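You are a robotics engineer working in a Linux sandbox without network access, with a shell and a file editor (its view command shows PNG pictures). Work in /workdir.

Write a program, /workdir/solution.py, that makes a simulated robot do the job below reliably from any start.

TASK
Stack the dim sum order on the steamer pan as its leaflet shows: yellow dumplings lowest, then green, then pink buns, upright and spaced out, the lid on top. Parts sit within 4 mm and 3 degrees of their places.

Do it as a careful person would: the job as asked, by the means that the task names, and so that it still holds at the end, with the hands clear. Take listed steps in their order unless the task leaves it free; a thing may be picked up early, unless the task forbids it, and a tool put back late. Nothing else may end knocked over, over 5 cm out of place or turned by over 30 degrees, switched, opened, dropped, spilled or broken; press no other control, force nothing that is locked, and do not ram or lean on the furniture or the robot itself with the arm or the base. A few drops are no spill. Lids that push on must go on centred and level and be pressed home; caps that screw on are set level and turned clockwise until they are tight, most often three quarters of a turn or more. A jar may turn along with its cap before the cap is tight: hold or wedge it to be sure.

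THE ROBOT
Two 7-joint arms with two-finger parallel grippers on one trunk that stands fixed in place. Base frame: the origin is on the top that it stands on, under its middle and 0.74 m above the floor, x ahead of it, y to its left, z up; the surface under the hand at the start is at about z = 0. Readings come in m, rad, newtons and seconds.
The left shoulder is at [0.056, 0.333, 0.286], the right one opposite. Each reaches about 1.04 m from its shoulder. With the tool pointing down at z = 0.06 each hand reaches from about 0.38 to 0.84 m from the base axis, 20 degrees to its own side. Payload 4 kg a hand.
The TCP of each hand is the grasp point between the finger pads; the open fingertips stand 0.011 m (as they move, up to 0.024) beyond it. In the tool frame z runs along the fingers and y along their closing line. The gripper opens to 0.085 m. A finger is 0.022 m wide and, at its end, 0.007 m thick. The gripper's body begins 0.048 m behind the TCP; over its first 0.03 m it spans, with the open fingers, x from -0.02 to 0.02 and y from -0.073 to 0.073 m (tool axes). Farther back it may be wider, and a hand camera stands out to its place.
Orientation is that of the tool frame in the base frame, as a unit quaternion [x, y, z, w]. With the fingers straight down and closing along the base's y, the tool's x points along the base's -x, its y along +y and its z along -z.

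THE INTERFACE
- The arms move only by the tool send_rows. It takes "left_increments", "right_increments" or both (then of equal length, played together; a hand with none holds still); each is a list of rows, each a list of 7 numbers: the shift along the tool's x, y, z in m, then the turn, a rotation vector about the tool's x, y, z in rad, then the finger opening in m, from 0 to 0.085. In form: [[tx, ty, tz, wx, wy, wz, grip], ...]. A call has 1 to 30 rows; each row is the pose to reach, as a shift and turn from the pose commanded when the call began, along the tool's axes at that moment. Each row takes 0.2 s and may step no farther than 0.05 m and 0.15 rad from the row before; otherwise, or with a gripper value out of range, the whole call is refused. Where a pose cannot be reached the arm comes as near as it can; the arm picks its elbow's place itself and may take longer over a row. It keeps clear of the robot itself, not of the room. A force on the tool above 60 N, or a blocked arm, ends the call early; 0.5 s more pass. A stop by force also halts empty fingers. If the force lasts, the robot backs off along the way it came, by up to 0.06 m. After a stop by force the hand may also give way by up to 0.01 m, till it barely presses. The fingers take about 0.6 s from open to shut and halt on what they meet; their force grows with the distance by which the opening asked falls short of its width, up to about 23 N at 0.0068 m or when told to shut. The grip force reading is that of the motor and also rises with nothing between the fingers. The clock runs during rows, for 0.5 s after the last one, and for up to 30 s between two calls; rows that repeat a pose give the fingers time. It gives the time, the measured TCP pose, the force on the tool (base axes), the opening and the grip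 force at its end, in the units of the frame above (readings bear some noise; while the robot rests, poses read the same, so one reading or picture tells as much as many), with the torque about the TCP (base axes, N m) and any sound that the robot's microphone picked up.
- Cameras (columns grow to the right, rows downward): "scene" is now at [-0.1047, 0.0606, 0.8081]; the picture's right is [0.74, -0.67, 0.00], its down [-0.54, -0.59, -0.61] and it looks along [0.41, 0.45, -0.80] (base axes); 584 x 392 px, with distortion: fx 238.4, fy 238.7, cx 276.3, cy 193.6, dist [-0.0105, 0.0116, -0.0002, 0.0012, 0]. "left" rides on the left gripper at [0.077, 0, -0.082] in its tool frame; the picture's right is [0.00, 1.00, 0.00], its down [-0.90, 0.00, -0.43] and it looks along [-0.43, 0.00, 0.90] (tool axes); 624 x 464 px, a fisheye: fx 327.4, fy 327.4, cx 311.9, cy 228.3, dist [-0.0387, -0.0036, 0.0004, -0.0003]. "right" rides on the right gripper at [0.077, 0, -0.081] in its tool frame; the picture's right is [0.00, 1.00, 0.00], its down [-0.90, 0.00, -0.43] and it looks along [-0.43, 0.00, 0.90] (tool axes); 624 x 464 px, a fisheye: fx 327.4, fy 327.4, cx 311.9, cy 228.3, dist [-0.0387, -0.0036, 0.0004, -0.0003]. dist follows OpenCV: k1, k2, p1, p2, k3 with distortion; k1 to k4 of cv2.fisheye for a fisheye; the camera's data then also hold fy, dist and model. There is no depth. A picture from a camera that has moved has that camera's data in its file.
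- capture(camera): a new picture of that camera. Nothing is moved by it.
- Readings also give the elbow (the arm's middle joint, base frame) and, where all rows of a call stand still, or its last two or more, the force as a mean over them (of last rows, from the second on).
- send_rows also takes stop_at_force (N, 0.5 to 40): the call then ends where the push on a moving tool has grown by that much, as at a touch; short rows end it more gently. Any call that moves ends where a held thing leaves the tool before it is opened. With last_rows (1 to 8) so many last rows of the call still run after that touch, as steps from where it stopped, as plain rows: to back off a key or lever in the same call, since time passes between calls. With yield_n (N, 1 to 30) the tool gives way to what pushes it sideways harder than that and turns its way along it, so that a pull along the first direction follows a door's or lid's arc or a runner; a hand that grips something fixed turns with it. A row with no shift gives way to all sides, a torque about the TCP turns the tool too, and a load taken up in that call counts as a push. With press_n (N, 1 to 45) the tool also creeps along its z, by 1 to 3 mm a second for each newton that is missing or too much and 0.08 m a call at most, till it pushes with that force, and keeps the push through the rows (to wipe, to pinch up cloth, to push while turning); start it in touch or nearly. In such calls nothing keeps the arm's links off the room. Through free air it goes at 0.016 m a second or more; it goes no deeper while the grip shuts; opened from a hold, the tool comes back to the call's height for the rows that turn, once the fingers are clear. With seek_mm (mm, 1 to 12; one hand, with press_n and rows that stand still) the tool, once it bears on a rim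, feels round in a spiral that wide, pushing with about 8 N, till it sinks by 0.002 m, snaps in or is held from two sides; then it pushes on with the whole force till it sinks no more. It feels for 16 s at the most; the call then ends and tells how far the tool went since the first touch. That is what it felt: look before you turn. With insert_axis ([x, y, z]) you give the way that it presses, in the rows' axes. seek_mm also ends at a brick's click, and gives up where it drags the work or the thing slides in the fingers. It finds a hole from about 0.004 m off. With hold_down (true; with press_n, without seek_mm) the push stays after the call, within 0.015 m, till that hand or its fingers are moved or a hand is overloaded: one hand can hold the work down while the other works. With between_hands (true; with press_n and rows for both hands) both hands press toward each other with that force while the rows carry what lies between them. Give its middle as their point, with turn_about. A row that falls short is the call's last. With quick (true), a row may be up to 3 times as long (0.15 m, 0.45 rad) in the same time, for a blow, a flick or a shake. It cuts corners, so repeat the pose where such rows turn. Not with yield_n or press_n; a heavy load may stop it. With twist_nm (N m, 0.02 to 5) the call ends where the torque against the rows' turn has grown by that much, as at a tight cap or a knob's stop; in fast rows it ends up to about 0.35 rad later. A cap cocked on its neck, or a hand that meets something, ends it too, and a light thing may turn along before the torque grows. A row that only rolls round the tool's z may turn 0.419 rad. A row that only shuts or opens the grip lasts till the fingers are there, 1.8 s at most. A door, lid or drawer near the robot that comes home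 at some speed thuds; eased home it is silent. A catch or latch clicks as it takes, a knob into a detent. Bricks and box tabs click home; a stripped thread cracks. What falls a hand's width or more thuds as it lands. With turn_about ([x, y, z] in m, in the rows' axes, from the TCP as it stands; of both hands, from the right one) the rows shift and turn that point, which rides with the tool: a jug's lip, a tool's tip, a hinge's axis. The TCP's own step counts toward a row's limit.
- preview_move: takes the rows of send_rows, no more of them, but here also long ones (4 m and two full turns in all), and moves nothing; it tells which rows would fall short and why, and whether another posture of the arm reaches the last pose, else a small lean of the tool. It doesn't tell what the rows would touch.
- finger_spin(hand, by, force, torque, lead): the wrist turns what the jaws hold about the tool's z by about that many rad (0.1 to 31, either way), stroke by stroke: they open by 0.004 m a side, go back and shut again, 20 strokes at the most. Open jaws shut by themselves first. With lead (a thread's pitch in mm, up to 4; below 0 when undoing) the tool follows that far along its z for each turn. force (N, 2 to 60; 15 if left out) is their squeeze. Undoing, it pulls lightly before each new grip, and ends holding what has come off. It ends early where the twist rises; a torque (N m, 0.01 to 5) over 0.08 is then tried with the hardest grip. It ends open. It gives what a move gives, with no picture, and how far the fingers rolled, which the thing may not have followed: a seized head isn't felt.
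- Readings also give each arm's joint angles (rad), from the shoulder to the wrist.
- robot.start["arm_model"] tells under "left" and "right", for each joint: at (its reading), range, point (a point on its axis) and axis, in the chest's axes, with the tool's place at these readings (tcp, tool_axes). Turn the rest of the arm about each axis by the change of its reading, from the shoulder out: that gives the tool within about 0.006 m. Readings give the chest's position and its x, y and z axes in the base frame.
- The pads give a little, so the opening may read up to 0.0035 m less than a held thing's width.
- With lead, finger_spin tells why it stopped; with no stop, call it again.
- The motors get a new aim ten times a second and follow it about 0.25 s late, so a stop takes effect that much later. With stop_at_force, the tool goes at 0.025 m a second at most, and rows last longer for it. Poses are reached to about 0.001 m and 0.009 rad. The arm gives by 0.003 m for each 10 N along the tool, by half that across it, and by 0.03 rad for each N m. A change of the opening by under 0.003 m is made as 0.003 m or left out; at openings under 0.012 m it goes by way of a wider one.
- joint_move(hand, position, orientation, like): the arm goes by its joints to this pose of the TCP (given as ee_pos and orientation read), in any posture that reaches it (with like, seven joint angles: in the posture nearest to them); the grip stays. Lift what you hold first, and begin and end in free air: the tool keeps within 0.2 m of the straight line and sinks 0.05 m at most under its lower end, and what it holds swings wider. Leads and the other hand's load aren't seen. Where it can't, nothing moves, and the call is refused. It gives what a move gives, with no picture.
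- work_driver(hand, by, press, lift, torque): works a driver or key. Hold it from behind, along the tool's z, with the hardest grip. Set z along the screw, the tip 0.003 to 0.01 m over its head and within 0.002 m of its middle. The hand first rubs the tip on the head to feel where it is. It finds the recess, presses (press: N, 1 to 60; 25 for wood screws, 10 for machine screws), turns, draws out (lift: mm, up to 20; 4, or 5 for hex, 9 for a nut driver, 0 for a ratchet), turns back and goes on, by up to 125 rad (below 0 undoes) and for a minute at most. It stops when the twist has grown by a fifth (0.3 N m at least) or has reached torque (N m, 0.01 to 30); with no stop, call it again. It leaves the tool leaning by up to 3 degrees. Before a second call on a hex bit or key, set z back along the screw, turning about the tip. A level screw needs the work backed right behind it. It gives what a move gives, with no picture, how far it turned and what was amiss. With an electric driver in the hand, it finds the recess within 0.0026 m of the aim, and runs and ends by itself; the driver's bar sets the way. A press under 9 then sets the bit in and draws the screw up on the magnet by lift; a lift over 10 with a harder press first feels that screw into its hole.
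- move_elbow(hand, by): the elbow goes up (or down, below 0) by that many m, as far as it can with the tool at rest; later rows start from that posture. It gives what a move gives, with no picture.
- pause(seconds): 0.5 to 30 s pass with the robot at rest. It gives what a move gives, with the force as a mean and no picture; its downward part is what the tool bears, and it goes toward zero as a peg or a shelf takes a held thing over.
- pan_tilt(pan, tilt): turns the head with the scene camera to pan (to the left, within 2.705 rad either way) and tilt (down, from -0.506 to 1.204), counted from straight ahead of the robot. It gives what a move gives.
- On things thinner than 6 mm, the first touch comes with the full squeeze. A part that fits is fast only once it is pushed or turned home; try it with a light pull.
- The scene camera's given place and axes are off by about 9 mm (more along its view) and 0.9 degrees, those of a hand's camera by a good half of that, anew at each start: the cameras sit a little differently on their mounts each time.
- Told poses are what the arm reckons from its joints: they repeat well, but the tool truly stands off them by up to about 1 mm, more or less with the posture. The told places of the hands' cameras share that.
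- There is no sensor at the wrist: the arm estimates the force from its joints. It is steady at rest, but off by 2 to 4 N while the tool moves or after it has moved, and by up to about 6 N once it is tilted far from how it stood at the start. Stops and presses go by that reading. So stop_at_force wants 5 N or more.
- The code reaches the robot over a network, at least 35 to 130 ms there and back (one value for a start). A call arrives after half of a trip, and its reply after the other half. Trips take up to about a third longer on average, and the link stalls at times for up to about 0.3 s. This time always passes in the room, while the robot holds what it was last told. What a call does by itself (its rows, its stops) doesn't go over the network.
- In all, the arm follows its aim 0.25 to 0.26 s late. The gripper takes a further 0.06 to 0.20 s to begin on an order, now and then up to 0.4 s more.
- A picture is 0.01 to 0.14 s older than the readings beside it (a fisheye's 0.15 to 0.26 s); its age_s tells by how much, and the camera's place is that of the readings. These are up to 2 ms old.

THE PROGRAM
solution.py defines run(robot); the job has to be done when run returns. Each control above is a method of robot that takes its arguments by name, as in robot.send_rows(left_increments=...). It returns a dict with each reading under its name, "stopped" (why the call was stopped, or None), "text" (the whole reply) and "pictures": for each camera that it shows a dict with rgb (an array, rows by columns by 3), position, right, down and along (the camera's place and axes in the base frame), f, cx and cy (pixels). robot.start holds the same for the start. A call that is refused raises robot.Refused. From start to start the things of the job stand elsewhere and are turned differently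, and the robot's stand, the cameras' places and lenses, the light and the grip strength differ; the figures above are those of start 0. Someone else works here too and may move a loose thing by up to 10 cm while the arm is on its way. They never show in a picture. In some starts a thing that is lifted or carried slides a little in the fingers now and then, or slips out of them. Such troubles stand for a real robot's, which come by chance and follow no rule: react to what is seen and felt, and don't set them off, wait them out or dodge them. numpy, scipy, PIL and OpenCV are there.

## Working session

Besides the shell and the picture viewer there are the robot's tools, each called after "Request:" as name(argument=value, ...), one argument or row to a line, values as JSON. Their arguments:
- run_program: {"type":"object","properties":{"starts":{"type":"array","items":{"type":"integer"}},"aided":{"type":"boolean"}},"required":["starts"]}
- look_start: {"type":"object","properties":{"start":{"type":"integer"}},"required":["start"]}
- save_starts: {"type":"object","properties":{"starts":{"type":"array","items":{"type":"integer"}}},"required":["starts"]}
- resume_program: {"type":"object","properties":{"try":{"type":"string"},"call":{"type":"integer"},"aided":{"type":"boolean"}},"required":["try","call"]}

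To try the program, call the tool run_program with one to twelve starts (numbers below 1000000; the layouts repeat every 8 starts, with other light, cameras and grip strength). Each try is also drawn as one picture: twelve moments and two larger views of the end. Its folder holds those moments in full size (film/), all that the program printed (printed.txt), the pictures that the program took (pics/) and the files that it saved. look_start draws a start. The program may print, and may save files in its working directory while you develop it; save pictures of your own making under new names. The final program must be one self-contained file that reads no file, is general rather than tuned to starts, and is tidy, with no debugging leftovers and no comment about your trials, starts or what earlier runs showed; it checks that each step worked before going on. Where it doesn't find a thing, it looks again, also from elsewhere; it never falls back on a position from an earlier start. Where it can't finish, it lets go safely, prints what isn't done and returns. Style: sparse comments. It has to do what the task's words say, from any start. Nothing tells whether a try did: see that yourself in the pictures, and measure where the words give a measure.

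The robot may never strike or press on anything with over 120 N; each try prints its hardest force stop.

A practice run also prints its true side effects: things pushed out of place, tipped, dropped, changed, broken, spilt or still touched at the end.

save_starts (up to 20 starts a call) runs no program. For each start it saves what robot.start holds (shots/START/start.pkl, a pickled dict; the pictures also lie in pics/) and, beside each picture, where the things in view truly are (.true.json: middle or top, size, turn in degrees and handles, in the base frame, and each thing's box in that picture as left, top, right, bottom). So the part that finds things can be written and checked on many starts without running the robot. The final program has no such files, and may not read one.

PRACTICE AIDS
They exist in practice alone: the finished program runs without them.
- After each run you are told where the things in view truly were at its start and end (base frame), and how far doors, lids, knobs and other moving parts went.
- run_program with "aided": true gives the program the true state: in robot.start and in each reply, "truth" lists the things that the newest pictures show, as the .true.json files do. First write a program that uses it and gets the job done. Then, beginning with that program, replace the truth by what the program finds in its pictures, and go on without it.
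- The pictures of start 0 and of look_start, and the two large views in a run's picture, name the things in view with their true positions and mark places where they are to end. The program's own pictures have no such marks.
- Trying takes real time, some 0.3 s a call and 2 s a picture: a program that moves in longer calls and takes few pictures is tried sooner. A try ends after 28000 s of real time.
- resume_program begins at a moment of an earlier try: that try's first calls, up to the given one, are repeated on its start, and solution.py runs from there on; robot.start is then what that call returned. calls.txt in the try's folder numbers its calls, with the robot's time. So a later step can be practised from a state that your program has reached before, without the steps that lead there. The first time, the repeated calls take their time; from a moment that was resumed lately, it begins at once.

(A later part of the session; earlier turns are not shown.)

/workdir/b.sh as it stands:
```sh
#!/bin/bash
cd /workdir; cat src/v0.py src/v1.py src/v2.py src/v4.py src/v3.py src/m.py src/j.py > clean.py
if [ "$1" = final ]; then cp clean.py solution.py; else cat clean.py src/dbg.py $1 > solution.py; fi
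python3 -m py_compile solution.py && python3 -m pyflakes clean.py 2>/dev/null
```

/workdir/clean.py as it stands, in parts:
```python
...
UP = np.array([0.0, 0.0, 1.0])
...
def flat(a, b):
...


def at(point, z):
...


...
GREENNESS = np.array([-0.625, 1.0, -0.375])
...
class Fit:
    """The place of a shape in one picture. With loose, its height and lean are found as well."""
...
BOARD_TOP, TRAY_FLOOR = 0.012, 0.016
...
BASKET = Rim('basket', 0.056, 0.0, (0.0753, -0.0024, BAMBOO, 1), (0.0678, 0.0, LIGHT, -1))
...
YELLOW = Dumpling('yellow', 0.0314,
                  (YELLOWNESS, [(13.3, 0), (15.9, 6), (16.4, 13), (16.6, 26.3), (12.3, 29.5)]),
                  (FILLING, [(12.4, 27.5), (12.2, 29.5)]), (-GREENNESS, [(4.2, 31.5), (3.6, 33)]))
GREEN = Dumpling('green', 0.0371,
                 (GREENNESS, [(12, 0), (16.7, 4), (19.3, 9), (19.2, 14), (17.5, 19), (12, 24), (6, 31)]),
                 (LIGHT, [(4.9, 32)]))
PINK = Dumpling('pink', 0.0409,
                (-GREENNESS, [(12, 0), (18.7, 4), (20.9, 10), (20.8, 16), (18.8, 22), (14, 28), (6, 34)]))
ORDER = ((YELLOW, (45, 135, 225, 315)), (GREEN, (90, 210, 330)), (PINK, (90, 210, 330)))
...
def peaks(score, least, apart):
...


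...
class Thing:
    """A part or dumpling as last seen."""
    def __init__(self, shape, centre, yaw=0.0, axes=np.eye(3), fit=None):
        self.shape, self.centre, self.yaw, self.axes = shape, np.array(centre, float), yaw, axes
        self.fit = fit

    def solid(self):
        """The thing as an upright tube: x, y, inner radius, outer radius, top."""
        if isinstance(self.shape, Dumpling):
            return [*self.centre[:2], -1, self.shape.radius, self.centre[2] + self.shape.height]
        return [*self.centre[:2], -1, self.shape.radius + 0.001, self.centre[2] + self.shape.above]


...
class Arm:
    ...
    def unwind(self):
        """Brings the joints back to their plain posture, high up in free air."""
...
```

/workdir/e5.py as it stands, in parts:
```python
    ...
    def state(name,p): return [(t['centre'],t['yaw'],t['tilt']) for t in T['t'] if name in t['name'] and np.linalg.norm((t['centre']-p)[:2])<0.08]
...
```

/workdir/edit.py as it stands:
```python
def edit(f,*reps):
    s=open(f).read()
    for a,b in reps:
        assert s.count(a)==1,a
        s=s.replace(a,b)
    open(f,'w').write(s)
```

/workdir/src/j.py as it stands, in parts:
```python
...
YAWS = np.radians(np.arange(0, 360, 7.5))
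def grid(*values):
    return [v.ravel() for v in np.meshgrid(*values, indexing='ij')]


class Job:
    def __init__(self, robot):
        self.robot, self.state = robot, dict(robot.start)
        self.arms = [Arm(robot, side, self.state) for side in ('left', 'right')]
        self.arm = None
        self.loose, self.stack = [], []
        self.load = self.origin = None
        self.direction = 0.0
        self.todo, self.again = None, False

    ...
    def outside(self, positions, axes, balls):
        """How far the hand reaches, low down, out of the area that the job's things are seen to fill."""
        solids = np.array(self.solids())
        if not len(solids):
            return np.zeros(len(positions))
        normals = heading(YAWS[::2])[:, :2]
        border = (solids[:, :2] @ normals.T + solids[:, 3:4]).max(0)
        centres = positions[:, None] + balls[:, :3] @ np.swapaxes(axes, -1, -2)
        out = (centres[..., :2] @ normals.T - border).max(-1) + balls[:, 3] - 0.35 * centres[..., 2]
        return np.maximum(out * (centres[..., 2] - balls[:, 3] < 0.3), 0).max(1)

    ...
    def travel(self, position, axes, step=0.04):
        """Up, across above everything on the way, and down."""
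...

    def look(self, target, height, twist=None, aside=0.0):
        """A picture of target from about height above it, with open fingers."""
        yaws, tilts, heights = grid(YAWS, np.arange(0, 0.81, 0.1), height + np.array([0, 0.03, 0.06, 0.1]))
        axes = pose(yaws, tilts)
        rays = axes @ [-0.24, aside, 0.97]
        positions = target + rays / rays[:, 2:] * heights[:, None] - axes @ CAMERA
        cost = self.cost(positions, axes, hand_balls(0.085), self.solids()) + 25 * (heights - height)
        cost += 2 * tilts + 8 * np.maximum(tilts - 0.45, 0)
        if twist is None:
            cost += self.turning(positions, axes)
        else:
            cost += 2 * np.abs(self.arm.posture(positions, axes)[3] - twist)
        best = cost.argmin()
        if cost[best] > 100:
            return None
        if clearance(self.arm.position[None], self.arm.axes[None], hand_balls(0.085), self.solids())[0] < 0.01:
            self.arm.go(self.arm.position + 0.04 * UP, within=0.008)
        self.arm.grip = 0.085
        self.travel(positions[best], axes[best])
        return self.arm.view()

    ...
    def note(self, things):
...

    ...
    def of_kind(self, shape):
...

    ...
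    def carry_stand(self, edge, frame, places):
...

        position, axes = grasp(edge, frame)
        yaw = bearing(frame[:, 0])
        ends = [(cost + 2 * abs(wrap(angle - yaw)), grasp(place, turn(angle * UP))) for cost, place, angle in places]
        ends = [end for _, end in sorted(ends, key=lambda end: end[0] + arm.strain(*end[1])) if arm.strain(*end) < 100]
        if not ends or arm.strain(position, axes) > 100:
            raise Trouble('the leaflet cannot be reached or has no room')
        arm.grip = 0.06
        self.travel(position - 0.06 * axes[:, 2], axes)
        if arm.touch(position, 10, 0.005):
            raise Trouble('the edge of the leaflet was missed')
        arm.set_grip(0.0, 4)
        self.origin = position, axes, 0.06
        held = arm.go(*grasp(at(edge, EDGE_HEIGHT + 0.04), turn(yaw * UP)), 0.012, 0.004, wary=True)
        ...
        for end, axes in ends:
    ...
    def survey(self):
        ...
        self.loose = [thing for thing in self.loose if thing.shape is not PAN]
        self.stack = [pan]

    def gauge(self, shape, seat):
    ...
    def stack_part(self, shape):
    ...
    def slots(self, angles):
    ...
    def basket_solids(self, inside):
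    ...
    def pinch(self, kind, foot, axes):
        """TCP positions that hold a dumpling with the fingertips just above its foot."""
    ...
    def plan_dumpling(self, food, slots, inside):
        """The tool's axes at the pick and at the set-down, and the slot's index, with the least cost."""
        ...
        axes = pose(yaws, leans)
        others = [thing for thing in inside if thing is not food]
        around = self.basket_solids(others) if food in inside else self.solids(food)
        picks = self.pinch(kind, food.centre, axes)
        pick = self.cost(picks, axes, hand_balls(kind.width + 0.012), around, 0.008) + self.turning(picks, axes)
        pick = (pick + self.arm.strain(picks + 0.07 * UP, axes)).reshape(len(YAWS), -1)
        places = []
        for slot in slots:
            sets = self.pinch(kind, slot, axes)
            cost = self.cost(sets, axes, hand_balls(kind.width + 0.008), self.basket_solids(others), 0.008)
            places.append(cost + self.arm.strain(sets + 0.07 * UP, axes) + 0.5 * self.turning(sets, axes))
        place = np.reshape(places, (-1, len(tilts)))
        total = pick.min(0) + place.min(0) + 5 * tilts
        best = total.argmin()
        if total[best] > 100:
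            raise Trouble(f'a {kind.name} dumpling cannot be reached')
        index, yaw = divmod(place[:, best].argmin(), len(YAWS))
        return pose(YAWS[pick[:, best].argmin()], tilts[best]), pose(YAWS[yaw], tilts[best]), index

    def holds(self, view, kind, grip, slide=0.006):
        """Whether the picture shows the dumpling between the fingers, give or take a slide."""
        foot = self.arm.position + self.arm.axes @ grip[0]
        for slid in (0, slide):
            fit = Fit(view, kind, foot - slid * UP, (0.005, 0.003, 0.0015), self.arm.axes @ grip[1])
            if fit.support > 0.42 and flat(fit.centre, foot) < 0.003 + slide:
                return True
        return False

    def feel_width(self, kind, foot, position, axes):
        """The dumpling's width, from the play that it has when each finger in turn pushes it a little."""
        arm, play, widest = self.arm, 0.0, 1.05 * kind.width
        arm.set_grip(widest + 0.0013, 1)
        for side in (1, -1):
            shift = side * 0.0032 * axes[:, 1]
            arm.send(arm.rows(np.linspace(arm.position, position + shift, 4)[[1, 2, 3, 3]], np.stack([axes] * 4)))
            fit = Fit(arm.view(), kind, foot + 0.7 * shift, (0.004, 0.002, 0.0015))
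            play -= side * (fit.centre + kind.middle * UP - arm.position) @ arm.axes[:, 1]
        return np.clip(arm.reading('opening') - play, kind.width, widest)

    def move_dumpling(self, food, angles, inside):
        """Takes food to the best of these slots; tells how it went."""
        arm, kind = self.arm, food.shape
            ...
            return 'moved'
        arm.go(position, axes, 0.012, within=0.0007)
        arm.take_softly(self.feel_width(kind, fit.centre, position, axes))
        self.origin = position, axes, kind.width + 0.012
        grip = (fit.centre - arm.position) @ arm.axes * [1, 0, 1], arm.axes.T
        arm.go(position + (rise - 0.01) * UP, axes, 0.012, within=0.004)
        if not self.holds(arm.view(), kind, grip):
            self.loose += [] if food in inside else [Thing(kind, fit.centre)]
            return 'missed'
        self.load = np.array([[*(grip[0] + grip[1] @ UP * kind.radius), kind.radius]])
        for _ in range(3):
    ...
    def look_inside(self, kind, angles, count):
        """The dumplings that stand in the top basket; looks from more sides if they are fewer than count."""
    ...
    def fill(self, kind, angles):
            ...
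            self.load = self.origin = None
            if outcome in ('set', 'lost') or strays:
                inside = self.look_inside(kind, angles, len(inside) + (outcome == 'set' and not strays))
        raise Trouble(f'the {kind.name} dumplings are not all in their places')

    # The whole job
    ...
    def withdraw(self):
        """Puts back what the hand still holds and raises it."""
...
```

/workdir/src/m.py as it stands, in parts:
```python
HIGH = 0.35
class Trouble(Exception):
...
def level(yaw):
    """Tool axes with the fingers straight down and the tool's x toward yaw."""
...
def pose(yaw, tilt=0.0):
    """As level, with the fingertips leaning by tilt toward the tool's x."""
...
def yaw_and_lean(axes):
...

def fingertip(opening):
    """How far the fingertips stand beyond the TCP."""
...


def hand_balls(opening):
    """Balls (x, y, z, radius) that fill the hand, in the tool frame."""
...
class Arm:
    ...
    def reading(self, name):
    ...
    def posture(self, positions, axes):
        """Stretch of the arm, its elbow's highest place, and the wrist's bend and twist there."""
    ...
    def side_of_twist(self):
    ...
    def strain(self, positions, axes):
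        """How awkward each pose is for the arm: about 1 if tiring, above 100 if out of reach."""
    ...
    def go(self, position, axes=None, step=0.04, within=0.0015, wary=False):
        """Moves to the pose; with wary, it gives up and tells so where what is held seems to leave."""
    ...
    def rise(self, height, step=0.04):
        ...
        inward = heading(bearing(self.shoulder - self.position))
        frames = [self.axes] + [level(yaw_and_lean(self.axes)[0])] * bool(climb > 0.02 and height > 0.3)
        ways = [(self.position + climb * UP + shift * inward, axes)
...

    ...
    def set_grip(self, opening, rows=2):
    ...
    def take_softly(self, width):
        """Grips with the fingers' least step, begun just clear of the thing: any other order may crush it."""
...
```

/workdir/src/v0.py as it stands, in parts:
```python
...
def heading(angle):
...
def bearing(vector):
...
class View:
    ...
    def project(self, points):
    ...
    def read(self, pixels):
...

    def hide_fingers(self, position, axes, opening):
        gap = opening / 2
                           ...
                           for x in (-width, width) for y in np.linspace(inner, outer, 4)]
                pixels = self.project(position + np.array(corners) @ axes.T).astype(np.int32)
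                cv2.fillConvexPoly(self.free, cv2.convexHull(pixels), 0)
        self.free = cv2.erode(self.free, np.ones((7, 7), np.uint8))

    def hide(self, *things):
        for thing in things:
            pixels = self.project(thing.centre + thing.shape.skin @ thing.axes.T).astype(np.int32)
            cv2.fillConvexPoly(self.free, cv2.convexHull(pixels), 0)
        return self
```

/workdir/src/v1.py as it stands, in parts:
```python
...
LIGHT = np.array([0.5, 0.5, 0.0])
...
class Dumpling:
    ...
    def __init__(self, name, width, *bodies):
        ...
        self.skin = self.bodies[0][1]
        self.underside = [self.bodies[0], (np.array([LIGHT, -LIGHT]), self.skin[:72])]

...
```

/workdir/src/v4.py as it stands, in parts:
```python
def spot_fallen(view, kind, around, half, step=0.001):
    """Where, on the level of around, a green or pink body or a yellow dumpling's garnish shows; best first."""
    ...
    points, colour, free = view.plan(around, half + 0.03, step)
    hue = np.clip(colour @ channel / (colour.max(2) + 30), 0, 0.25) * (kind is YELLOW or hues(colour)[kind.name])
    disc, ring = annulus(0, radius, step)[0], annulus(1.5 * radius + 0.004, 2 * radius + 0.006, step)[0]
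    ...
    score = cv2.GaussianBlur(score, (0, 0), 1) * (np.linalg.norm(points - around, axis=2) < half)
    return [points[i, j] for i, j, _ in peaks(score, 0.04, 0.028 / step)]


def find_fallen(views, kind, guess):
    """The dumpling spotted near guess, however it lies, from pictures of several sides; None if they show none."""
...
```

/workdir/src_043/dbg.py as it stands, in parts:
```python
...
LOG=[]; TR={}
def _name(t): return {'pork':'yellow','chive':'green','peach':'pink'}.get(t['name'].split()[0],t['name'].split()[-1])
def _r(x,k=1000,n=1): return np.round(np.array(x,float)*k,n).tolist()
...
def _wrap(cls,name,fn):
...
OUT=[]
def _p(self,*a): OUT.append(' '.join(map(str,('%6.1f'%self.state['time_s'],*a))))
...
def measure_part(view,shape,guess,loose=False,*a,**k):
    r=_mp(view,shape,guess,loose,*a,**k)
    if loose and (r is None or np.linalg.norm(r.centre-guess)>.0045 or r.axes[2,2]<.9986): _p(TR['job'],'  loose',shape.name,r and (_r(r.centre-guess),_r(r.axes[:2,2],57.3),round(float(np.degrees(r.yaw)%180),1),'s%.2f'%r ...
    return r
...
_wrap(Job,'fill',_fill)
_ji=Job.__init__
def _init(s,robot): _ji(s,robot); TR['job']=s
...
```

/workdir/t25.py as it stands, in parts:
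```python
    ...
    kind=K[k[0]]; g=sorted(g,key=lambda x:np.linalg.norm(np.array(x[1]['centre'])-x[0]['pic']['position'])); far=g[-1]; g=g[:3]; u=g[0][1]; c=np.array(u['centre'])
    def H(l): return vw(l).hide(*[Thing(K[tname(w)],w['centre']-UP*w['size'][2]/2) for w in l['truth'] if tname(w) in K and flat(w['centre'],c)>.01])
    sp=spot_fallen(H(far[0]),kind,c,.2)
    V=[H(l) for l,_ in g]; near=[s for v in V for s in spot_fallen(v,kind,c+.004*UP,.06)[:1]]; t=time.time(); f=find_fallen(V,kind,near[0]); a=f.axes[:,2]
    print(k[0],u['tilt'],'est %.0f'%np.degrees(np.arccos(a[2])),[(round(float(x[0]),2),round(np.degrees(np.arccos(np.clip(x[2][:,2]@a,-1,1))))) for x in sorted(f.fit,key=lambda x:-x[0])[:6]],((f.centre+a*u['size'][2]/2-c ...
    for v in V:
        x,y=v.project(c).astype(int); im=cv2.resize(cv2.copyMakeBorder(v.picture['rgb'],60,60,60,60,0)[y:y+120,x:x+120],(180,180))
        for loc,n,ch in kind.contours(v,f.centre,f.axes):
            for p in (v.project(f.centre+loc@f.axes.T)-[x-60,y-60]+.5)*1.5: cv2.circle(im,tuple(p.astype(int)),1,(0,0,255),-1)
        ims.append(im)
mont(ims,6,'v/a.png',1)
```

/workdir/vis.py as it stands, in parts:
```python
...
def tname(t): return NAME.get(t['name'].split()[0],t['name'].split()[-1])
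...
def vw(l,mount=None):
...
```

```bash
cd /workdir; python3 - <<'E'
from edit import edit
edit('src/v2.py',("[(12, 0), (16.7, 4), (19.3, 9), (19.2, 14), (17.5, 19), (12, 24), (6, 31)]","[(14.9, 0), (17, 3), (19.3, 7), (19.3, 12), (18, 17), (13, 22), (4, 31)]"),
("""(-GREENNESS, [(12, 0), (18.7, 4), (20.9, 10), (20.8, 16), (18.8, 22), (14, 28), (6, 34)]))""","""(-GREENNESS, [(14.4, 0), (17.9, 3), (20.3, 7), (21.1, 12), (20, 18), (16.9, 24), (11, 30), (3, 35)]))"""),
("""        self.fit = fit

""","""        self.fit = fit

    @property
    def middle(self):
        return self.centre + self.shape.middle * self.axes[:, 2]

"""),
("return [*self.centre[:2], -1, self.shape.radius, self.centre[2] + self.shape.height]","return [*self.middle[:2], -1, self.shape.radius, self.middle[2] + 0.55 * self.shape.height]"))
edit('src/j.py',
("        self.loose, self.stack = [], []\n","        self.loose, self.stack, self.homes = [], [], []\n"),
("""area that the job's things are seen to fill.\"\"\"
        solids = np.array(self.solids())""","""area that the job's things were seen to fill.\"\"\"
        solids = np.array(self.solids() + self.homes)"""),
("""        self.stack = [pan]
""","""        self.homes, self.stack = self.solids(), [pan]
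"""),
("""    def look(self, target, height""","""    def lean_over(self, position, axes, height):
        \"\"\"Comes level to so high above a leaning pose, and leans there.\"\"\"
        self.travel(position + height * UP, plumb(axes), 0.03)
        self.travel(position + height * UP, axes, 0.03)

    def look(self, target, height"""),
("""        self.travel(position - 0.06 * axes[:, 2], axes)
""","""        self.travel(at(position - 0.045 * axes[:, 2], HIGH), plumb(axes))
        arm.go(position - 0.045 * axes[:, 2], axes, 0.02, within=0.006)
"""),
("""    def feel_width(self, kind, foot, position, axes):""","""    def feel_width(self, food, position, axes):"""),
("""        arm, play, widest = self.arm, 0.0, 1.05 * kind.width
        arm.set_grip(widest + 0.0013, 1)
""","""        arm, kind, play = self.arm, food.shape, 0.0
        least = kind.width * np.ptp(kind.skin @ food.axes.T @ axes[:, 1]) / (2 * kind.radius)
        arm.set_grip(1.05 * least + 0.0013, 1)
"""),
("""foot + 0.7 * shift, (0.004, 0.002, 0.0015))
            play -= side * (fit.centre + kind.middle * UP - arm.position) @ arm.axes[:, 1]
        return np.clip(arm.reading('opening') - play, kind.width, widest)
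""","""food.centre + 0.7 * shift, (0.004, 0.002, 0.0015), food.axes)
            play -= side * (fit.centre - arm.position) @ axes[:, 1]
        return np.clip(arm.reading('opening') - play, least, 1.05 * least)

    def lift_dumpling(self, food, position, axes, rise):
        \"\"\"Grips food in this pose and lifts it; gives its foot and axes in the tool's frame.\"\"\"
        arm, kind = self.arm, food.shape
        arm.go(position, axes, 0.012, within=0.0007)
        arm.take_softly(self.feel_width(food, position, axes))
        self.origin = position, axes, kind.width + 0.012
        frame = arm.axes.T @ food.axes
        foot = (food.middle - arm.position) @ arm.axes * [1, 0, 1] - kind.middle * frame[:, 2]
        arm.go(position + rise * UP, axes, 0.012, within=0.004)
        return foot, frame
"""),
("""        arm.go(position, axes, 0.012, within=0.0007)
        arm.take_softly(self.feel_width(kind, fit.centre, position, axes))
        self.origin = position, axes, kind.width + 0.012
        grip = (fit.centre - arm.position) @ arm.axes * [1, 0, 1], arm.axes.T
        arm.go(position + (rise - 0.01) * UP, axes, 0.012, within=0.004)
        if not self.holds(arm.view(), kind, grip):
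            self.loose += [] if food in inside else [Thing(kind, fit.centre)]
            return 'missed'
""","""        grip = self.lift_dumpling(Thing(kind, fit.centre), position, axes, rise - 0.01)
        view = arm.view()
        if not self.holds(view, kind, grip):
            left = Fit(view, kind, fit.centre, (0.005, 0.003, 0.0015))
            if left.support < 0.6 or flat(left.centre, fit.centre) > 0.005:
                return 'lost'
            self.loose += [] if food in inside else [Thing(kind, left.centre)]
            return 'missed'
"""),
("""            if outcome in ('set', 'lost') or strays:
                inside = self.look_inside(kind, angles, len(inside) + (outcome == 'set' and not strays))
        raise Trouble(f'the {kind.name} dumplings are not all in their places')
""","""            others = [thing for thing in inside if thing is not food]
            if outcome == 'set' or strays and outcome != 'lost':
                inside = self.look_inside(kind, angles, len(others) + 1)
                outcome = outcome if len(inside) > len(others) else 'lost'
            if outcome == 'lost':
                self.retrieve(kind, others, food.centre)
                inside = self.look_inside(kind, angles, len(angles) - len(self.of_kind(kind)))
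        raise Trouble(f'the {kind.name} dumplings are not all in their places')

    # A dumpling that has slipped out

    def find_lost(self, kind, inside, places):
        \"\"\"Looks at places, then all over the board, for a dumpling that is not among the known ones.\"\"\"
        known = inside + [thing for thing in self.loose if isinstance(thing.shape, Dumpling)]
        top, seen, tried = self.stack[-1].centre, [], []
        for place in places + [top, top] + sorted(self.homes, key=lambda home: flat(home, places[0])):
            in_basket = flat(place, top) < 0.07
            if any(flat(place, old) < 0.09 for old in seen):
                continue
            seen += [] if in_basket else [place]
            place, half = (top - 0.026 * UP, 0.064) if in_basket else (at(place, 0.03), 0.17)
            hidden = known + ([] if in_basket else self.stack)
            view = self.look(place, 0.21, -1.5 * self.arm.side_of_twist() if in_basket else None)
            for spot in spot_fallen(view.hide(*hidden), kind, place, half)[:2] if view else []:
                near = self.outside(spot[None], np.eye(3)[None], np.zeros((1, 4)))[0] < 0.07
                if near and all(flat(spot, old) > 0.012 for old in tried):
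                    tried.append(spot)
                    way, poses = self.arm.side_of_twist(), ((1.6, 0.5), (0, 0.5), (0, -0.5), (-1.6, 0.5))
                    views = [self.look(spot, 0.17, way * twist, aside) for twist, aside in poses]
                    food = find_fallen([view.hide(*hidden) for view in views if view], kind, spot)
                    if food:
                        return food
        return None

    def leaning_pinch(self, kind, middles, floor, solids, cost):
        \"\"\"Of the leaning poses that pinch a dumpling at middles, the best: its cost, position and axes.\"\"\"
        arm, balls = self.arm, hand_balls(kind.width + 0.012)
        positions = middles - (fingertip(kind.width) - 0.008) * LEANS[:, :, 2]
        above = positions + 0.08 * UP
        lowest = (positions[:, 2:] + LEANS[:, 2] @ balls[:, :3].T - balls[:, 3]).min(1)
        flips = np.abs(arm.posture(above, LEANS)[3] - arm.posture(above, LEANS_PLUMB)[3]) > 1.2
        cost = cost + self.cost(positions, LEANS, balls, solids, 0.006) + 1000 * (flips | (lowest < floor + 0.001))
        cost += arm.strain(above, LEANS) + 0.2 * np.minimum(arm.strain(above, LEANS_PLUMB), 100)
        return cost.min(), positions[cost.argmin()], LEANS[cost.argmin()]

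    def turn_dumpling(self, food, inside):
        \"\"\"Takes a tipped dumpling to the bare board and lets it go as upright as the hand can; gives that place.\"\"\"
        arm, kind = self.arm, food.shape
        skin = (kind.skin - kind.middle * UP) @ food.axes.T
        solids = self.basket_solids(inside) if flat(food.middle, self.stack[-1].centre) < 0.07 else self.solids()
        _, across, along = (food.axes[:, 2] @ LEANS).T
        cost, position, axes = self.leaning_pinch(kind, food.middle, food.middle[2] + skin[:, 2].min(), solids,
                                                  30 * np.abs(across) + 12 * np.arccos(-0.999 * along))
        bare = [home for home in self.homes if home[3] > 0.05 and all(flat(home, s) > 0.09 for s in self.solids())]
        heights = 0.002 - (LEANS[:, 2] @ (skin @ axes).T).min(1, keepdims=True)
        tilts = np.arccos(0.999 * LEANS[:, 2] @ (food.axes[:, 2] @ axes))
        end_cost, end, end_axes = min((self.leaning_pinch(kind, at(home, BOARD_TOP) + heights * UP, BOARD_TOP,
                                                          self.solids(), 20 * tilts) for home in bare),
                                      key=lambda way: way[0])
        if max(cost, end_cost) > 140:
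            raise Trouble(f'a tipped {kind.name} dumpling cannot be reached')
        arm.grip = kind.width + 0.012
        self.lean_over(position, axes, 0.08)
        self.lift_dumpling(food, position, axes, 0.08)
        self.load = np.array([[*((food.middle - position) @ axes), kind.radius]])
        self.lean_over(end, end_axes, 0.08)
        arm.go(end, end_axes, 0.012)
        arm.set_grip(kind.width + 0.016, 5)
        self.load = self.origin = None
        arm.go(end + 0.08 * UP, end_axes, 0.02, within=0.004)
        self.travel(arm.position, plumb(end_axes))
        return end

    def retrieve(self, kind, inside, origin):
        \"\"\"Finds a dumpling that was lost on the way from origin, and stands it up if it has tipped over.\"\"\"
        places = [self.stack[-1].centre, origin]
        for _ in range(8):
            food = self.find_lost(kind, inside, places)
            if food is None:
                return
            if food.axes[2, 2] > 0.95:
                floor = min((0.0, BOARD_TOP, TRAY_FLOOR), key=lambda z: abs(z - food.centre[2]))
                return self.note([Thing(kind, at(food.centre, floor if food.centre[2] < 0.022 else food.centre[2]))])
            print(f'A {kind.name} dumpling has tipped over; it is stood up.')
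            places = [self.turn_dumpling(food, inside), food.middle]
        raise Trouble(f'a {kind.name} dumpling does not stand up')
"""),
("""    return [v.ravel() for v in np.meshgrid(*values, indexing='ij')]

""","""    return [v.ravel() for v in np.meshgrid(*values, indexing='ij')]


LEANS = pose(*grid(YAWS, np.arange(-0.6, 1.01, 0.1)))
LEANS_PLUMB = np.array([plumb(axes) for axes in LEANS])

"""),
("""        self.travel(position + height * UP, plumb(axes), 0.03)
""","""        if self.arm.strain(position + height * UP, plumb(axes)) < 100:
            self.travel(position + height * UP, plumb(axes), 0.03)
"""))
edit('src/m.py',("""def fingertip(opening):""","""def plumb(axes):
    return level(yaw_and_lean(axes)[0])


def fingertip(opening):"""),("[level(yaw_and_lean(self.axes)[0])]","[plumb(self.axes)]"))
edit('src/v4.py',("return [points[i, j] for i, j, _ in peaks(score, 0.04, 0.028 / step)]","return [points[i, j] for i, j, _ in peaks(score, 0.06, 0.028 / step)]"),
("hue = np.clip(colour @ channel / (colour.max(2) + 30), 0, 0.25)","hue = np.clip(colour @ channel / (colour.max(2) + 30), 0, 0.25)"))
E
python3 t25.py; ./b.sh; awk 'length>120' clean.py
```

```text
yellow 92 est 94 [(0.63, 0), (0.62, 0), (0.62, 0), (0.4, 158), (0.4, 151), (0.38, 158)] [-0.2 -0.   1.2] 1.4s far [19, 162, 29, 23, 155, 69] near [18, 19, 19]
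pink 128 est 102 [(0.58, 0), (0.56, 107), (0.56, 26), (0.55, 149), (0.55, 11), (0.54, 119)] [-1.7  0.7  0.4] 1.7s far [4] near [4, 4, 3]
green 137 est 137 [(0.77, 0), (0.69, 5), (0.54, 123), (0.54, 140), (0.53, 170), (0.53, 95)] [ 0.3 -0.4  0.8] 1.5s far [3] near [4, 3, 4]
yellow 92 est 94 [(0.63, 0), (0.62, 0), (0.62, 0), (0.56, 2), (0.4, 42), (0.32, 56)] [ 0.  -0.8  1.3] 1.3s far [168, 19, 156, 113, 196, 173, 120, 142] near [19, 19, 18]
green 55 est 83 [(0.56, 0), (0.55, 128), (0.51, 115), (0.49, 118), (0.48, 124), (0.48, 99)] [-1.4 -6.6 -2. ] 1.7s far [6] near [8, 1, 6]
yellow 92 est 92 [(0.65, 0), (0.64, 0), (0.39, 25), (0.37, 70), (0.3, 136), (0.28, 48)] [-0.2 -0.2  0.5] 1.4s far [] near [18]
```

View /workdir/v/a.png

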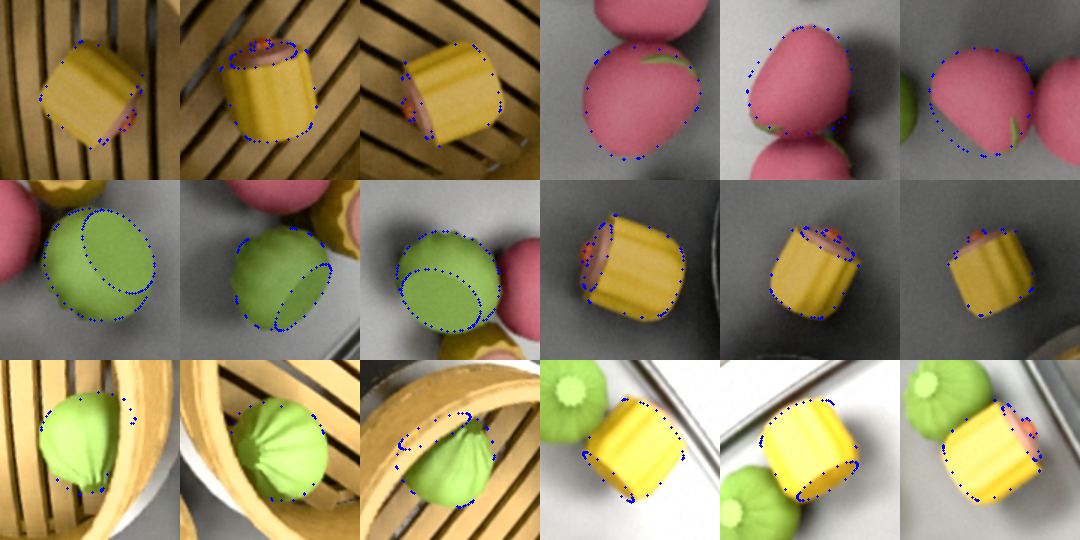

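```bash
cd /workdir; python3 - <<'E'
from edit import edit
edit('src/v1.py',("self.underside = [self.bodies[0], (np.array([LIGHT, -LIGHT]), self.skin[:72])]","self.underside = [self.bodies[0], (np.array([LIGHT, -LIGHT]), self.skin[:72])][:len(bodies)]"))
edit('src/v0.py',("""    def hide(self, *things):
        for thing in things:
            pixels = self.project(thing.centre + thing.shape.skin @ thing.axes.T).astype(np.int32)
            cv2.fillConvexPoly(self.free, cv2.convexHull(pixels), 0)
        return self
""","""    def hide(self, *things):
        for thing in things:
            self.free[self.outline(thing.centre + thing.shape.skin @ thing.axes.T)] = 0
"""),
("""    def hide_fingers(self""","""    def outline(self, points):
        hull = cv2.convexHull(self.project(points).astype(np.int32))
        return cv2.fillConvexPoly(np.zeros_like(self.free), hull, 1) > 0

    def hide_fingers(self"""),
("""                pixels = self.project(position + np.array(corners) @ axes.T).astype(np.int32)
                cv2.fillConvexPoly(self.free, cv2.convexHull(pixels), 0)
""","""                self.free[self.outline(position + np.array(corners) @ axes.T)] = 0
"""))
s=open('src/j.py').read(); a=s.index("    def find_lost"); b=s.index("    def leaning_pinch")
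s=s[:a]+'''    def look_past(self, inside, place, height, twist=None, aside=0.0):
        """A picture of place, in the top basket or on the board, with all that is known blanked out."""
        view, top = self.look(place, height, twist, aside), self.stack[-1].centre
        if view:
            view.hide(*inside, *[thing for thing in self.loose if isinstance(thing.shape, Dumpling)])
            if flat(place, top) < 0.07:
                view.free[~view.outline(top + 0.067 * heading(YAWS))] = 0
            else:
                view.hide(*self.stack, *self.of_kind(BASKET))
        return view

    def find_lost(self, kind, inside, places):
        """Looks at places, then all over the board, for a dumpling that is not among the known ones."""
        top, seen, tried = self.stack[-1].centre, [], []
        for place in places + [top, top] + sorted(self.homes, key=lambda home: flat(home, places[-1])):
            way = self.arm.side_of_twist()
            if flat(place, top) < 0.07:
                place, half, twist = top - 0.026 * UP, 0.064, -1.5 * way
            elif all(flat(place, old) > 0.09 for old in seen):
                place, half, twist = at(place, 0.03), 0.17, None
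                seen.append(place)
            else:
                continue
            view = self.look_past(inside, place, 0.21, twist)
            for spot in spot_fallen(view, kind, place, half)[:2] if view else []:
                on_board = self.outside(spot[None], np.eye(3)[None], np.zeros((1, 4)))[0] < 0.07
                if on_board and all(flat(spot, old) > 0.012 for old in tried):
                    tried.append(spot)
                    way, poses = self.arm.side_of_twist(), ((1.6, 0.5), (0, 0.5), (0, -0.5), (-1.6, 0.5))
                    views = [self.look_past(inside, spot, 0.17, way * twist, aside) for twist, aside in poses]
                    food = find_fallen([view for view in views if view], kind, spot)
                    if food:
                        return food
        return None

'''+s[b:]
open('src/j.py','w').write(s)
edit('t25.py',("    def H(l): return vw(l).hide(*[Thing(K[tname(w)],w['centre']-UP*w['size'][2]/2) for w in l['truth'] if tname(w) in K and flat(w['centre'],c)>.01])\n",
"""    def H(l):
        v=vw(l); v.hide(*[Thing(K[tname(w)],w['centre']-UP*w['size'][2]/2) for w in l['truth'] if tname(w) in K and flat(w['centre'],c)>.01])
        for w in l['truth']:
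            if tname(w)=='basket':
                top=w['centre']+.028*UP
                if flat(top,c)<.07: v.free[~v.outline(top+.067*heading(np.arange(48)*.131))]=0
                else: v.hide(Thing(BASKET,top))
        return v
"""))
edit('src/dbg.py',("_ji=Job.__init__","""def _fl(s,r,kind,*a):
    if r is None: return _p(s,'  LOST not found',kind.name)
    ts=[t for t in s.state.get('truth') or [] if _name(t)==kind.name]; c=r.centre+r.axes[:,2]*kind.height/2; t=ts and min(ts,key=lambda t:np.linalg.norm(t['centre']-c))
    _p(s,'  FOUND',kind.name,_r(c,n=0),'tilt %.0f'%np.degrees(np.arccos(min(1,r.axes[2,2]))),t and ('true',t['tilt'],_r(t['centre']-c)),'pic',len(LOG)-1)
_wrap(Job,'find_lost',_fl)
_wrap(Job,'lean_over',lambda s,r,p,A,h:_p(s,'  lean yaw %.0f %.1f'%(np.degrees(yaw_and_lean(A)[0]),yaw_and_lean(A)[1][1])))
_ji=Job.__init__"""),
("if loose and (r is None","if loose and TR['job'].stack and (r is None"))
E
python3 t25.py | cut -c1-200
cat > e28.py <<'E'

def run(robot):
    job=Job(robot); rng=np.random.default_rng(int(np.asarray(robot.start['pictures']['scene']['rgb']).sum())+SEED)
    try:
      job.survey(); job.stack_part(BASKET); arm=job.arm; top=job.stack[-1].centre; inside=[]
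      for i,k in enumerate([YELLOW,GREEN,PINK][j] for j in list(rng.permutation(3))+[rng.integers(3)]):
        f=[t for t in job.of_kind(k) if t.centre[2]==TRAY_FLOOR]; f=f[rng.integers(len(f))]
        A,EA,_=job.plan_dumpling(f,job.slots(np.array([0.,90,180,270])),[]); arm.grip=k.width+.012
        job.travel(job.pinch(k,f.centre,A)+.06*UP,A); fit=Fit(arm.view(),k,f.centre,(.005,.003,.0015)); job.loose.remove(f)
        if fit.support<.5: continue
        p=job.pinch(k,fit.centre,A); job.lift_dumpling(Thing(k,fit.centre),p,A,.06); job.origin=None
        w=rng.integers(3); goal=at(top+.02*heading(rng.uniform(0,6.3)),top[2]+.03) if w==0 else at(p+(top-p)*rng.uniform(.2,.45),.07)
        b=bearing(goal-arm.shoulder); c=[pose(b+d,rng.uniform(1.1,1.4)) for d in rng.uniform(-2,2,60)]
        B=min(c,key=lambda B:job.cost(goal[None],B[None],job.balls(),job.solids())[0]+100*(abs(arm.posture(goal,B)[3]-arm.posture(goal,plumb(B))[3])>1)+rng.uniform(0,6))
        job.lean_over(goal,B,.06); arm.go(goal,B,.02,.01); arm.set_grip(k.width+.016,6); arm.go(goal+.08*UP,B,within=.01); job.travel(arm.position,plumb(B))
        _p(job,'DROP',k.name,w)
        try: job.retrieve(k,inside,f.centre)
        except Trouble as e: _p(job,'TROUBLE',e); job.withdraw(); arm.unwind()
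        job.look(top,.3)
        K={'yellow':YELLOW,'green':GREEN,'pink':PINK}; T=[Thing(K[_name(u)],u['centre']-UP*u['size'][2]/2) for u in job.state['truth'] if _name(u) in K]
        _p(job,'END tilts',[u['tilt'] for u in job.state['truth'] if _name(u) in K and u['tilt']>3])
        inside=[t for t in T if flat(t.centre,top)<.07]; job.note([t for t in T if all(flat(t.centre,o.centre)>.008 for o in job.loose)])
    except Exception: print(traceback.format_exc()[-700:])
    open('notes.txt','w').write('\n'.join(OUT)+'\n'); pickle.dump(LOG,open('log.pkl','wb'))
SEED=0
E
./b.sh e28.py; awk 'length>120' clean.py
```

```text
yellow 92 est 94 [(0.63, 0), (0.62, 0), (0.62, 0), (0.4, 151), (0.35, 143), (0.34, 64)] [-0.2 -0.   1.2] 1.4s far [19, 29, 23, 69] near [18, 19, 19]
pink 128 est 128 [(0.72, 0), (0.72, 1), (0.71, 1), (0.66, 1), (0.61, 8), (0.6, 13)] [-1.  0.  0.] 1.7s far [4] near [4, 4, 3]
green 137 est 137 [(0.77, 0), (0.69, 5), (0.54, 123), (0.54, 140), (0.53, 170), (0.53, 95)] [ 0.3 -0.4  0.8] 1.4s far [3] near [4, 3, 4]
yellow 92 est 94 [(0.63, 0), (0.62, 0), (0.62, 0), (0.56, 2), (0.4, 42), (0.32, 56)] [ 0.  -0.8  1.3] 1.3s far [19, 156] near [19, 19, 18]
green 55 est 88 [(0.63, 0), (0.61, 55), (0.61, 90), (0.6, 117), (0.6, 104), (0.59, 110)] [ 0.7 -5.4 -1.9] 1.6s far [6] near [8, 1, 7]
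yellow 92 est 92 [(0.65, 0), (0.64, 0), (0.39, 25), (0.37, 70), (0.3, 136), (0.28, 48)] [-0.2 -0.2  0.5] 1.4s far [] near [18]
```

Request:
run_program(
  starts=[79,80,81,84],
  aided=true,
)

```text
start 79: the program ran to its end; ended at 430 s after 264 calls; force stops 0; side effects: none; picture: runs/046_start79/film.png
truly, at the start (base frame, m): dim sum basket middle [0.269, -0.226, 0.04], turned 35.0 degrees; pork dumpling middle [0.713, 0.04, 0.03], turned 35.0 degrees; pork dumpling middle [0.738, 0.133, 0.03], turned 85.0 degrees; pork dumpling middle [0.703, 0.184, 0.03], turned 135.0 degrees; pork dumpling middle [0.571, 0.243, 0.03], turned -175.0 degrees; dim sum basket middle [0.161, -0.089, 0.04], turned 35.0 degrees; chive dumpling middle [0.774, 0.082, 0.032], turned 35.0 degrees; chive dumpling middle [0.642, 0.141, 0.032], turned 85.0 degrees; chive dumpling middle [0.632, 0.285, 0.032], turned 135.0 degrees; dim sum basket middle [0.304, 0.011, 0.04], turned 35.0 degrees; peach bun middle [0.677, 0.09, 0.034], turned 35.0 degrees; peach bun middle [0.606, 0.192, 0.034], turned 85.0 degrees; peach bun middle [0.667, 0.234, 0.034], turned 135.0 degrees; dim sum lid middle [0.471, 0.131, 0.042], turned 35.0 degrees; dim sum leaflet middle [0.338, 0.308, 0.133], turned 37.0 degrees; steamer pan middle [0.479, -0.046, 0.032], turned 35.0 degrees
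truly, at the end (base frame, m): dim sum basket middle [0.269, -0.226, 0.04], turned 35.0 degrees; pork dumpling middle [0.713, 0.04, 0.03], turned 35.0 degrees; pork dumpling middle [0.738, 0.133, 0.03], turned 85.0 degrees; pork dumpling middle [0.641, 0.099, 0.031], turned 162.0 degrees; pork dumpling middle [0.563, 0.247, 0.03], turned 175.0 degrees; dim sum basket middle [0.161, -0.089, 0.04], turned 35.0 degrees; chive dumpling middle [0.774, 0.082, 0.032], turned 35.0 degrees; chive dumpling middle [0.642, 0.142, 0.032], turned 85.0 degrees; chive dumpling middle [0.298, -0.008, 0.028], turned -163.0 degrees; dim sum basket middle [0.477, -0.045, 0.073], turned 35.0 degrees; peach bun middle [0.68, 0.09, 0.034], turned 38.0 degrees; peach bun middle [0.613, 0.181, 0.034], turned 95.0 degrees; peach bun middle [0.668, 0.233, 0.034], turned 137.0 degrees; dim sum lid middle [0.471, 0.131, 0.042], turned 35.0 degrees; steamer pan middle [0.479, -0.046, 0.032], turned 35.0 degrees; dim sum board middle [0.444, 0.003, 0.006], turned 35.0 degrees
A green dumpling has tipped over; it is stood up.
A green dumpling has tipped over; it is stood up.
A green dumpling has tipped over; it is stood up.
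A green dumpling has tipped over; it is stood up.
A yellow dumpling has tipped over; it is stood up.
food, inside), food.middle]
              ~~~~~~~~~~~~~~~~~~^^^^^^^^^^^^^^
  File "solution.py", line 1527, in turn_dumpling
    end_cost, end, end_axes = min((self.leaning_pinch(kind, at(home, BOARD_TOP) + heights * UP, BOARD_TOP,
                              ~~~^^^^^^^^^^^^^^^^^^^^^^^^^^^^^^^^^^^^^^^^^^^^^^^^^^^^^^^^^^^^^^^^^^^^^^^^^
                                                      self.solids(), 20 * tilts) for home in bare),
                                                      ^^^^^^^^^^^^^^^^^^^^^^^^^^^^^^^^^^^^^^^^^^^^^
                                  key=lambda way: way[0])
                                  ^^^^^^^^^^^^^^^^^^^^^^^
ValueError: min() iterable argument is empty

start 80: the program ran to its end; ended at 285 s after 173 calls; force stops 0; side effects: none; picture: runs/046_start80/film.png
truly, at the start (base frame, m): dim sum basket middle [0.548, 0.223, 0.04], turned 82.0 degrees; pork dumpling middle [0.657, 0.729, 0.03], turned 82.0 degrees; pork dumpling middle [0.606, 0.811, 0.03], turned 132.0 degrees; pork dumpling middle [0.545, 0.82, 0.03], turned -178.0 degrees; pork dumpling middle [0.411, 0.764, 0.03], turned -128.0 degrees; dim sum basket middle [0.375, 0.238, 0.04], turned 82.0 degrees; chive dumpling middle [0.667, 0.802, 0.032], turned 82.0 degrees; chive dumpling middle [0.534, 0.746, 0.032], turned 132.0 degrees; chive dumpling middle [0.422, 0.837, 0.032], turned -178.0 degrees; dim sum basket middle [0.399, 0.411, 0.04], turned 82.0 degrees; peach bun middle [0.596, 0.738, 0.034], turned 82.0 degrees; peach bun middle [0.473, 0.755, 0.034], turned 132.0 degrees; peach bun middle [0.483, 0.828, 0.034], turned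 -178.0 degrees; dim sum lid middle [0.425, 0.614, 0.042], turned 82.0 degrees; staff t-shirt middle [0.261, 0.004, 0.044], its own corners (two of the hem, then the upper outer ends) [[0.356, -0.001, 0.004], [0.248, -0.014, 0.002], [0.359, 0.12, 0.012], [0.321, -0.065, 0.001]], the middle of its top edge [0.156, 0.051, 0.005], 12% lying open; dim sum leaflet middle [0.221, 0.59, 0.133], turned 82.0 degrees
truly, at the end (base frame, m): dim sum basket middle [0.548, 0.223, 0.04], turned 82.0 degrees; pork dumpling middle [0.657, 0.729, 0.03], turned 82.0 degrees; pork dumpling middle [0.606, 0.811, 0.03], turned 132.0 degrees; pork dumpling middle [0.545, 0.82, 0.03], turned -178.0 degrees; pork dumpling middle [0.411, 0.764, 0.03], turned -128.0 degrees; dim sum basket middle [0.375, 0.238, 0.04], turned 82.0 degrees; chive dumpling middle [0.667, 0.802, 0.032], turned 82.0 degrees; chive dumpling middle [0.406, 0.38, 0.028], turned 94.0 degrees; chive dumpling middle [0.422, 0.837, 0.032], turned -178.0 degrees; dim sum basket middle [0.56, 0.5, 0.073], turned 82.0 degrees; peach bun middle [0.596, 0.738, 0.034], turned 82.0 degrees; peach bun middle [0.471, 0.757, 0.034], turned 130.0 degrees; peach bun middle [0.545, 0.766, 0.031], turned -155.0 degrees; dim sum lid middle [0.425, 0.614, 0.042], turned 82.0 degrees; dim sum tray middle [0.539, 0.783, 0.018], turned 82.0 degrees; dim sum board middle [0.501, 0.508, 0.006], turned 82.0 degrees
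A green dumpling has tipped over; it is stood up.
A pink dumpling has tipped over; it is stood up.
food, inside), food.middle]
              ~~~~~~~~~~~~~~~~~~^^^^^^^^^^^^^^
  File "solution.py", line 1527, in turn_dumpling
    end_cost, end, end_axes = min((self.leaning_pinch(kind, at(home, BOARD_TOP) + heights * UP, BOARD_TOP,
                              ~~~^^^^^^^^^^^^^^^^^^^^^^^^^^^^^^^^^^^^^^^^^^^^^^^^^^^^^^^^^^^^^^^^^^^^^^^^^
                                                      self.solids(), 20 * tilts) for home in bare),
                                                      ^^^^^^^^^^^^^^^^^^^^^^^^^^^^^^^^^^^^^^^^^^^^^
                                  key=lambda way: way[0])
                                  ^^^^^^^^^^^^^^^^^^^^^^^
ValueError: min() iterable argument is empty

start 81: the program ran to its end; ended at 413 s after 249 calls; force stops 1, the hardest at 62 N; side effects: none; picture: runs/046_start81/film.png
truly, at the start (base frame, m): dim sum basket middle [0.23, -0.228, 0.04], turned 33.0 degrees; pork dumpling middle [0.681, 0.025, 0.03], turned 33.0 degrees; pork dumpling middle [0.708, 0.118, 0.03], turned 83.0 degrees; pork dumpling middle [0.674, 0.169, 0.03], turned 133.0 degrees; pork dumpling middle [0.544, 0.232, 0.03], turned -177.0 degrees; dim sum basket middle [0.125, -0.088, 0.04], turned 33.0 degrees; chive dumpling middle [0.742, 0.066, 0.032], turned 33.0 degrees; chive dumpling middle [0.612, 0.129, 0.032], turned 83.0 degrees; chive dumpling middle [0.606, 0.273, 0.032], turned 133.0 degrees; dim sum basket middle [0.271, 0.008, 0.04], turned 33.0 degrees; peach bun middle [0.646, 0.077, 0.034], turned 33.0 degrees; peach bun middle [0.578, 0.18, 0.034], turned 83.0 degrees; peach bun middle [0.64, 0.221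, 0.034], turned 133.0 degrees; dim sum lid middle [0.441, 0.123, 0.042], turned 33.0 degrees; dim sum leaflet middle [0.338, 0.31, 0.133], turned 37.0 degrees; steamer pan middle [0.444, -0.054, 0.032], turned 33.0 degrees
truly, at the end (base frame, m): dim sum basket middle [0.23, -0.228, 0.04], turned 33.0 degrees; pork dumpling middle [0.683, 0.026, 0.03], turned 31.0 degrees; pork dumpling middle [0.708, 0.118, 0.03], turned 83.0 degrees; pork dumpling middle [0.674, 0.169, 0.03], turned 133.0 degrees; pork dumpling middle [0.568, 0.255, 0.03], turned -178.0 degrees; dim sum basket middle [0.125, -0.088, 0.04], turned 33.0 degrees; chive dumpling middle [0.267, 0.005, 0.028], turned 138.0 degrees; chive dumpling middle [0.612, 0.129, 0.032], turned 83.0 degrees; chive dumpling middle [0.606, 0.273, 0.032], turned 133.0 degrees; dim sum basket middle [0.444, -0.054, 0.073], turned 34.0 degrees; peach bun middle [0.55, -0.004, 0.03], turned -50.0 degrees; peach bun middle [0.556, 0.092, 0.031], turned -44.0 degrees; peach bun middle [0.64, 0.221, 0.034], turned 133.0 degrees; dim sum lid middle [0.44, 0.124, 0.042], turned 33.0 degrees; dim sum tray middle [0.643, 0.149, 0.018], turned 33.0 degrees; steamer pan middle [0.444, -0.054, 0.032], turned 33.0 degrees
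A yellow dumpling has tipped over; it is stood up.
A green dumpling has tipped over; it is stood up.
A pink dumpling has tipped over; it is stood up.
food, inside), food.middle]
              ~~~~~~~~~~~~~~~~~~^^^^^^^^^^^^^^
  File "solution.py", line 1527, in turn_dumpling
    end_cost, end, end_axes = min((self.leaning_pinch(kind, at(home, BOARD_TOP) + heights * UP, BOARD_TOP,
                              ~~~^^^^^^^^^^^^^^^^^^^^^^^^^^^^^^^^^^^^^^^^^^^^^^^^^^^^^^^^^^^^^^^^^^^^^^^^^
                                                      self.solids(), 20 * tilts) for home in bare),
                                                      ^^^^^^^^^^^^^^^^^^^^^^^^^^^^^^^^^^^^^^^^^^^^^
                                  key=lambda way: way[0])
                                  ^^^^^^^^^^^^^^^^^^^^^^^
ValueError: min() iterable argument is empty

start 84: the program ran to its end; ended at 406 s after 231 calls; force stops 1, the hardest at 60 N; side effects: dimsum pork3 broken; picture: runs/046_start84/film.png
truly, at the start (base frame, m): dim sum basket middle [0.572, 0.184, 0.04], turned 78.0 degrees; pork dumpling middle [0.716, 0.681, 0.03], turned 78.0 degrees; pork dumpling middle [0.671, 0.766, 0.03], turned 128.0 degrees; pork dumpling middle [0.611, 0.779, 0.03], turned 178.0 degrees; pork dumpling middle [0.474, 0.733, 0.03], turned -132.0 degrees; dim sum basket middle [0.4, 0.211, 0.04], turned 78.0 degrees; chive dumpling middle [0.732, 0.753, 0.032], turned 78.0 degrees; chive dumpling middle [0.595, 0.707, 0.032], turned 128.0 degrees; chive dumpling middle [0.489, 0.805, 0.032], turned 178.0 degrees; dim sum basket middle [0.436, 0.382, 0.04], turned 78.0 degrees; peach bun middle [0.656, 0.694, 0.034], turned 78.0 degrees; peach bun middle [0.534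, 0.72, 0.034], turned 128.0 degrees; peach bun middle [0.55, 0.792, 0.034], turned 178.0 degrees; dim sum lid middle [0.476, 0.583, 0.042], turned 78.0 degrees; staff t-shirt middle [0.27, -0.015, 0.044], its own corners (two of the hem, then the upper outer ends) [[0.364, -0.026, 0.004], [0.255, -0.031, 0.002], [0.375, 0.095, 0.012], [0.325, -0.088, 0.001]], the middle of its top edge [0.168, 0.04, 0.005], 12% lying open; dim sum leaflet middle [0.259, 0.617, 0.133], turned 72.0 degrees
truly, at the end (base frame, m): dim sum basket middle [0.572, 0.184, 0.04], turned 78.0 degrees; pork dumpling middle [0.426, 0.397, 0.027], turned 41.0 degrees; pork dumpling middle [0.671, 0.766, 0.03], turned 128.0 degrees; pork dumpling middle [0.599, 0.423, 0.065], turned -80.0 degrees; pork dumpling middle [0.474, 0.733, 0.03], turned -132.0 degrees; dim sum basket middle [0.4, 0.211, 0.04], turned 78.0 degrees; chive dumpling middle [0.732, 0.753, 0.032], turned 78.0 degrees; chive dumpling middle [0.612, 0.591, 0.028], turned 33.0 degrees; chive dumpling middle [0.489, 0.805, 0.032], turned 178.0 degrees; dim sum basket middle [0.604, 0.458, 0.073], turned 78.0 degrees; peach bun middle [0.561, 0.432, 0.072], turned -165.0 degrees; peach bun middle [0.534, 0.72, 0.034], turned 128.0 degrees; peach bun middle [0.55, 0.792, 0.034], turned 178.0 degrees; dim sum lid middle [0.476, 0.583, 0.042], turned 78.0 degrees; steamer pan middle [0.603, 0.458, 0.032], turned 78.0 degrees; dim sum board middle [0.544, 0.471, 0.006], turned 78.0 degrees
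A yellow dumpling has tipped over; it is stood up.
A pink dumpling has tipped over; it is stood up.
A yellow dumpling has tipped over; it is stood up.
A yellow dumpling has tipped over; it is stood up.
```

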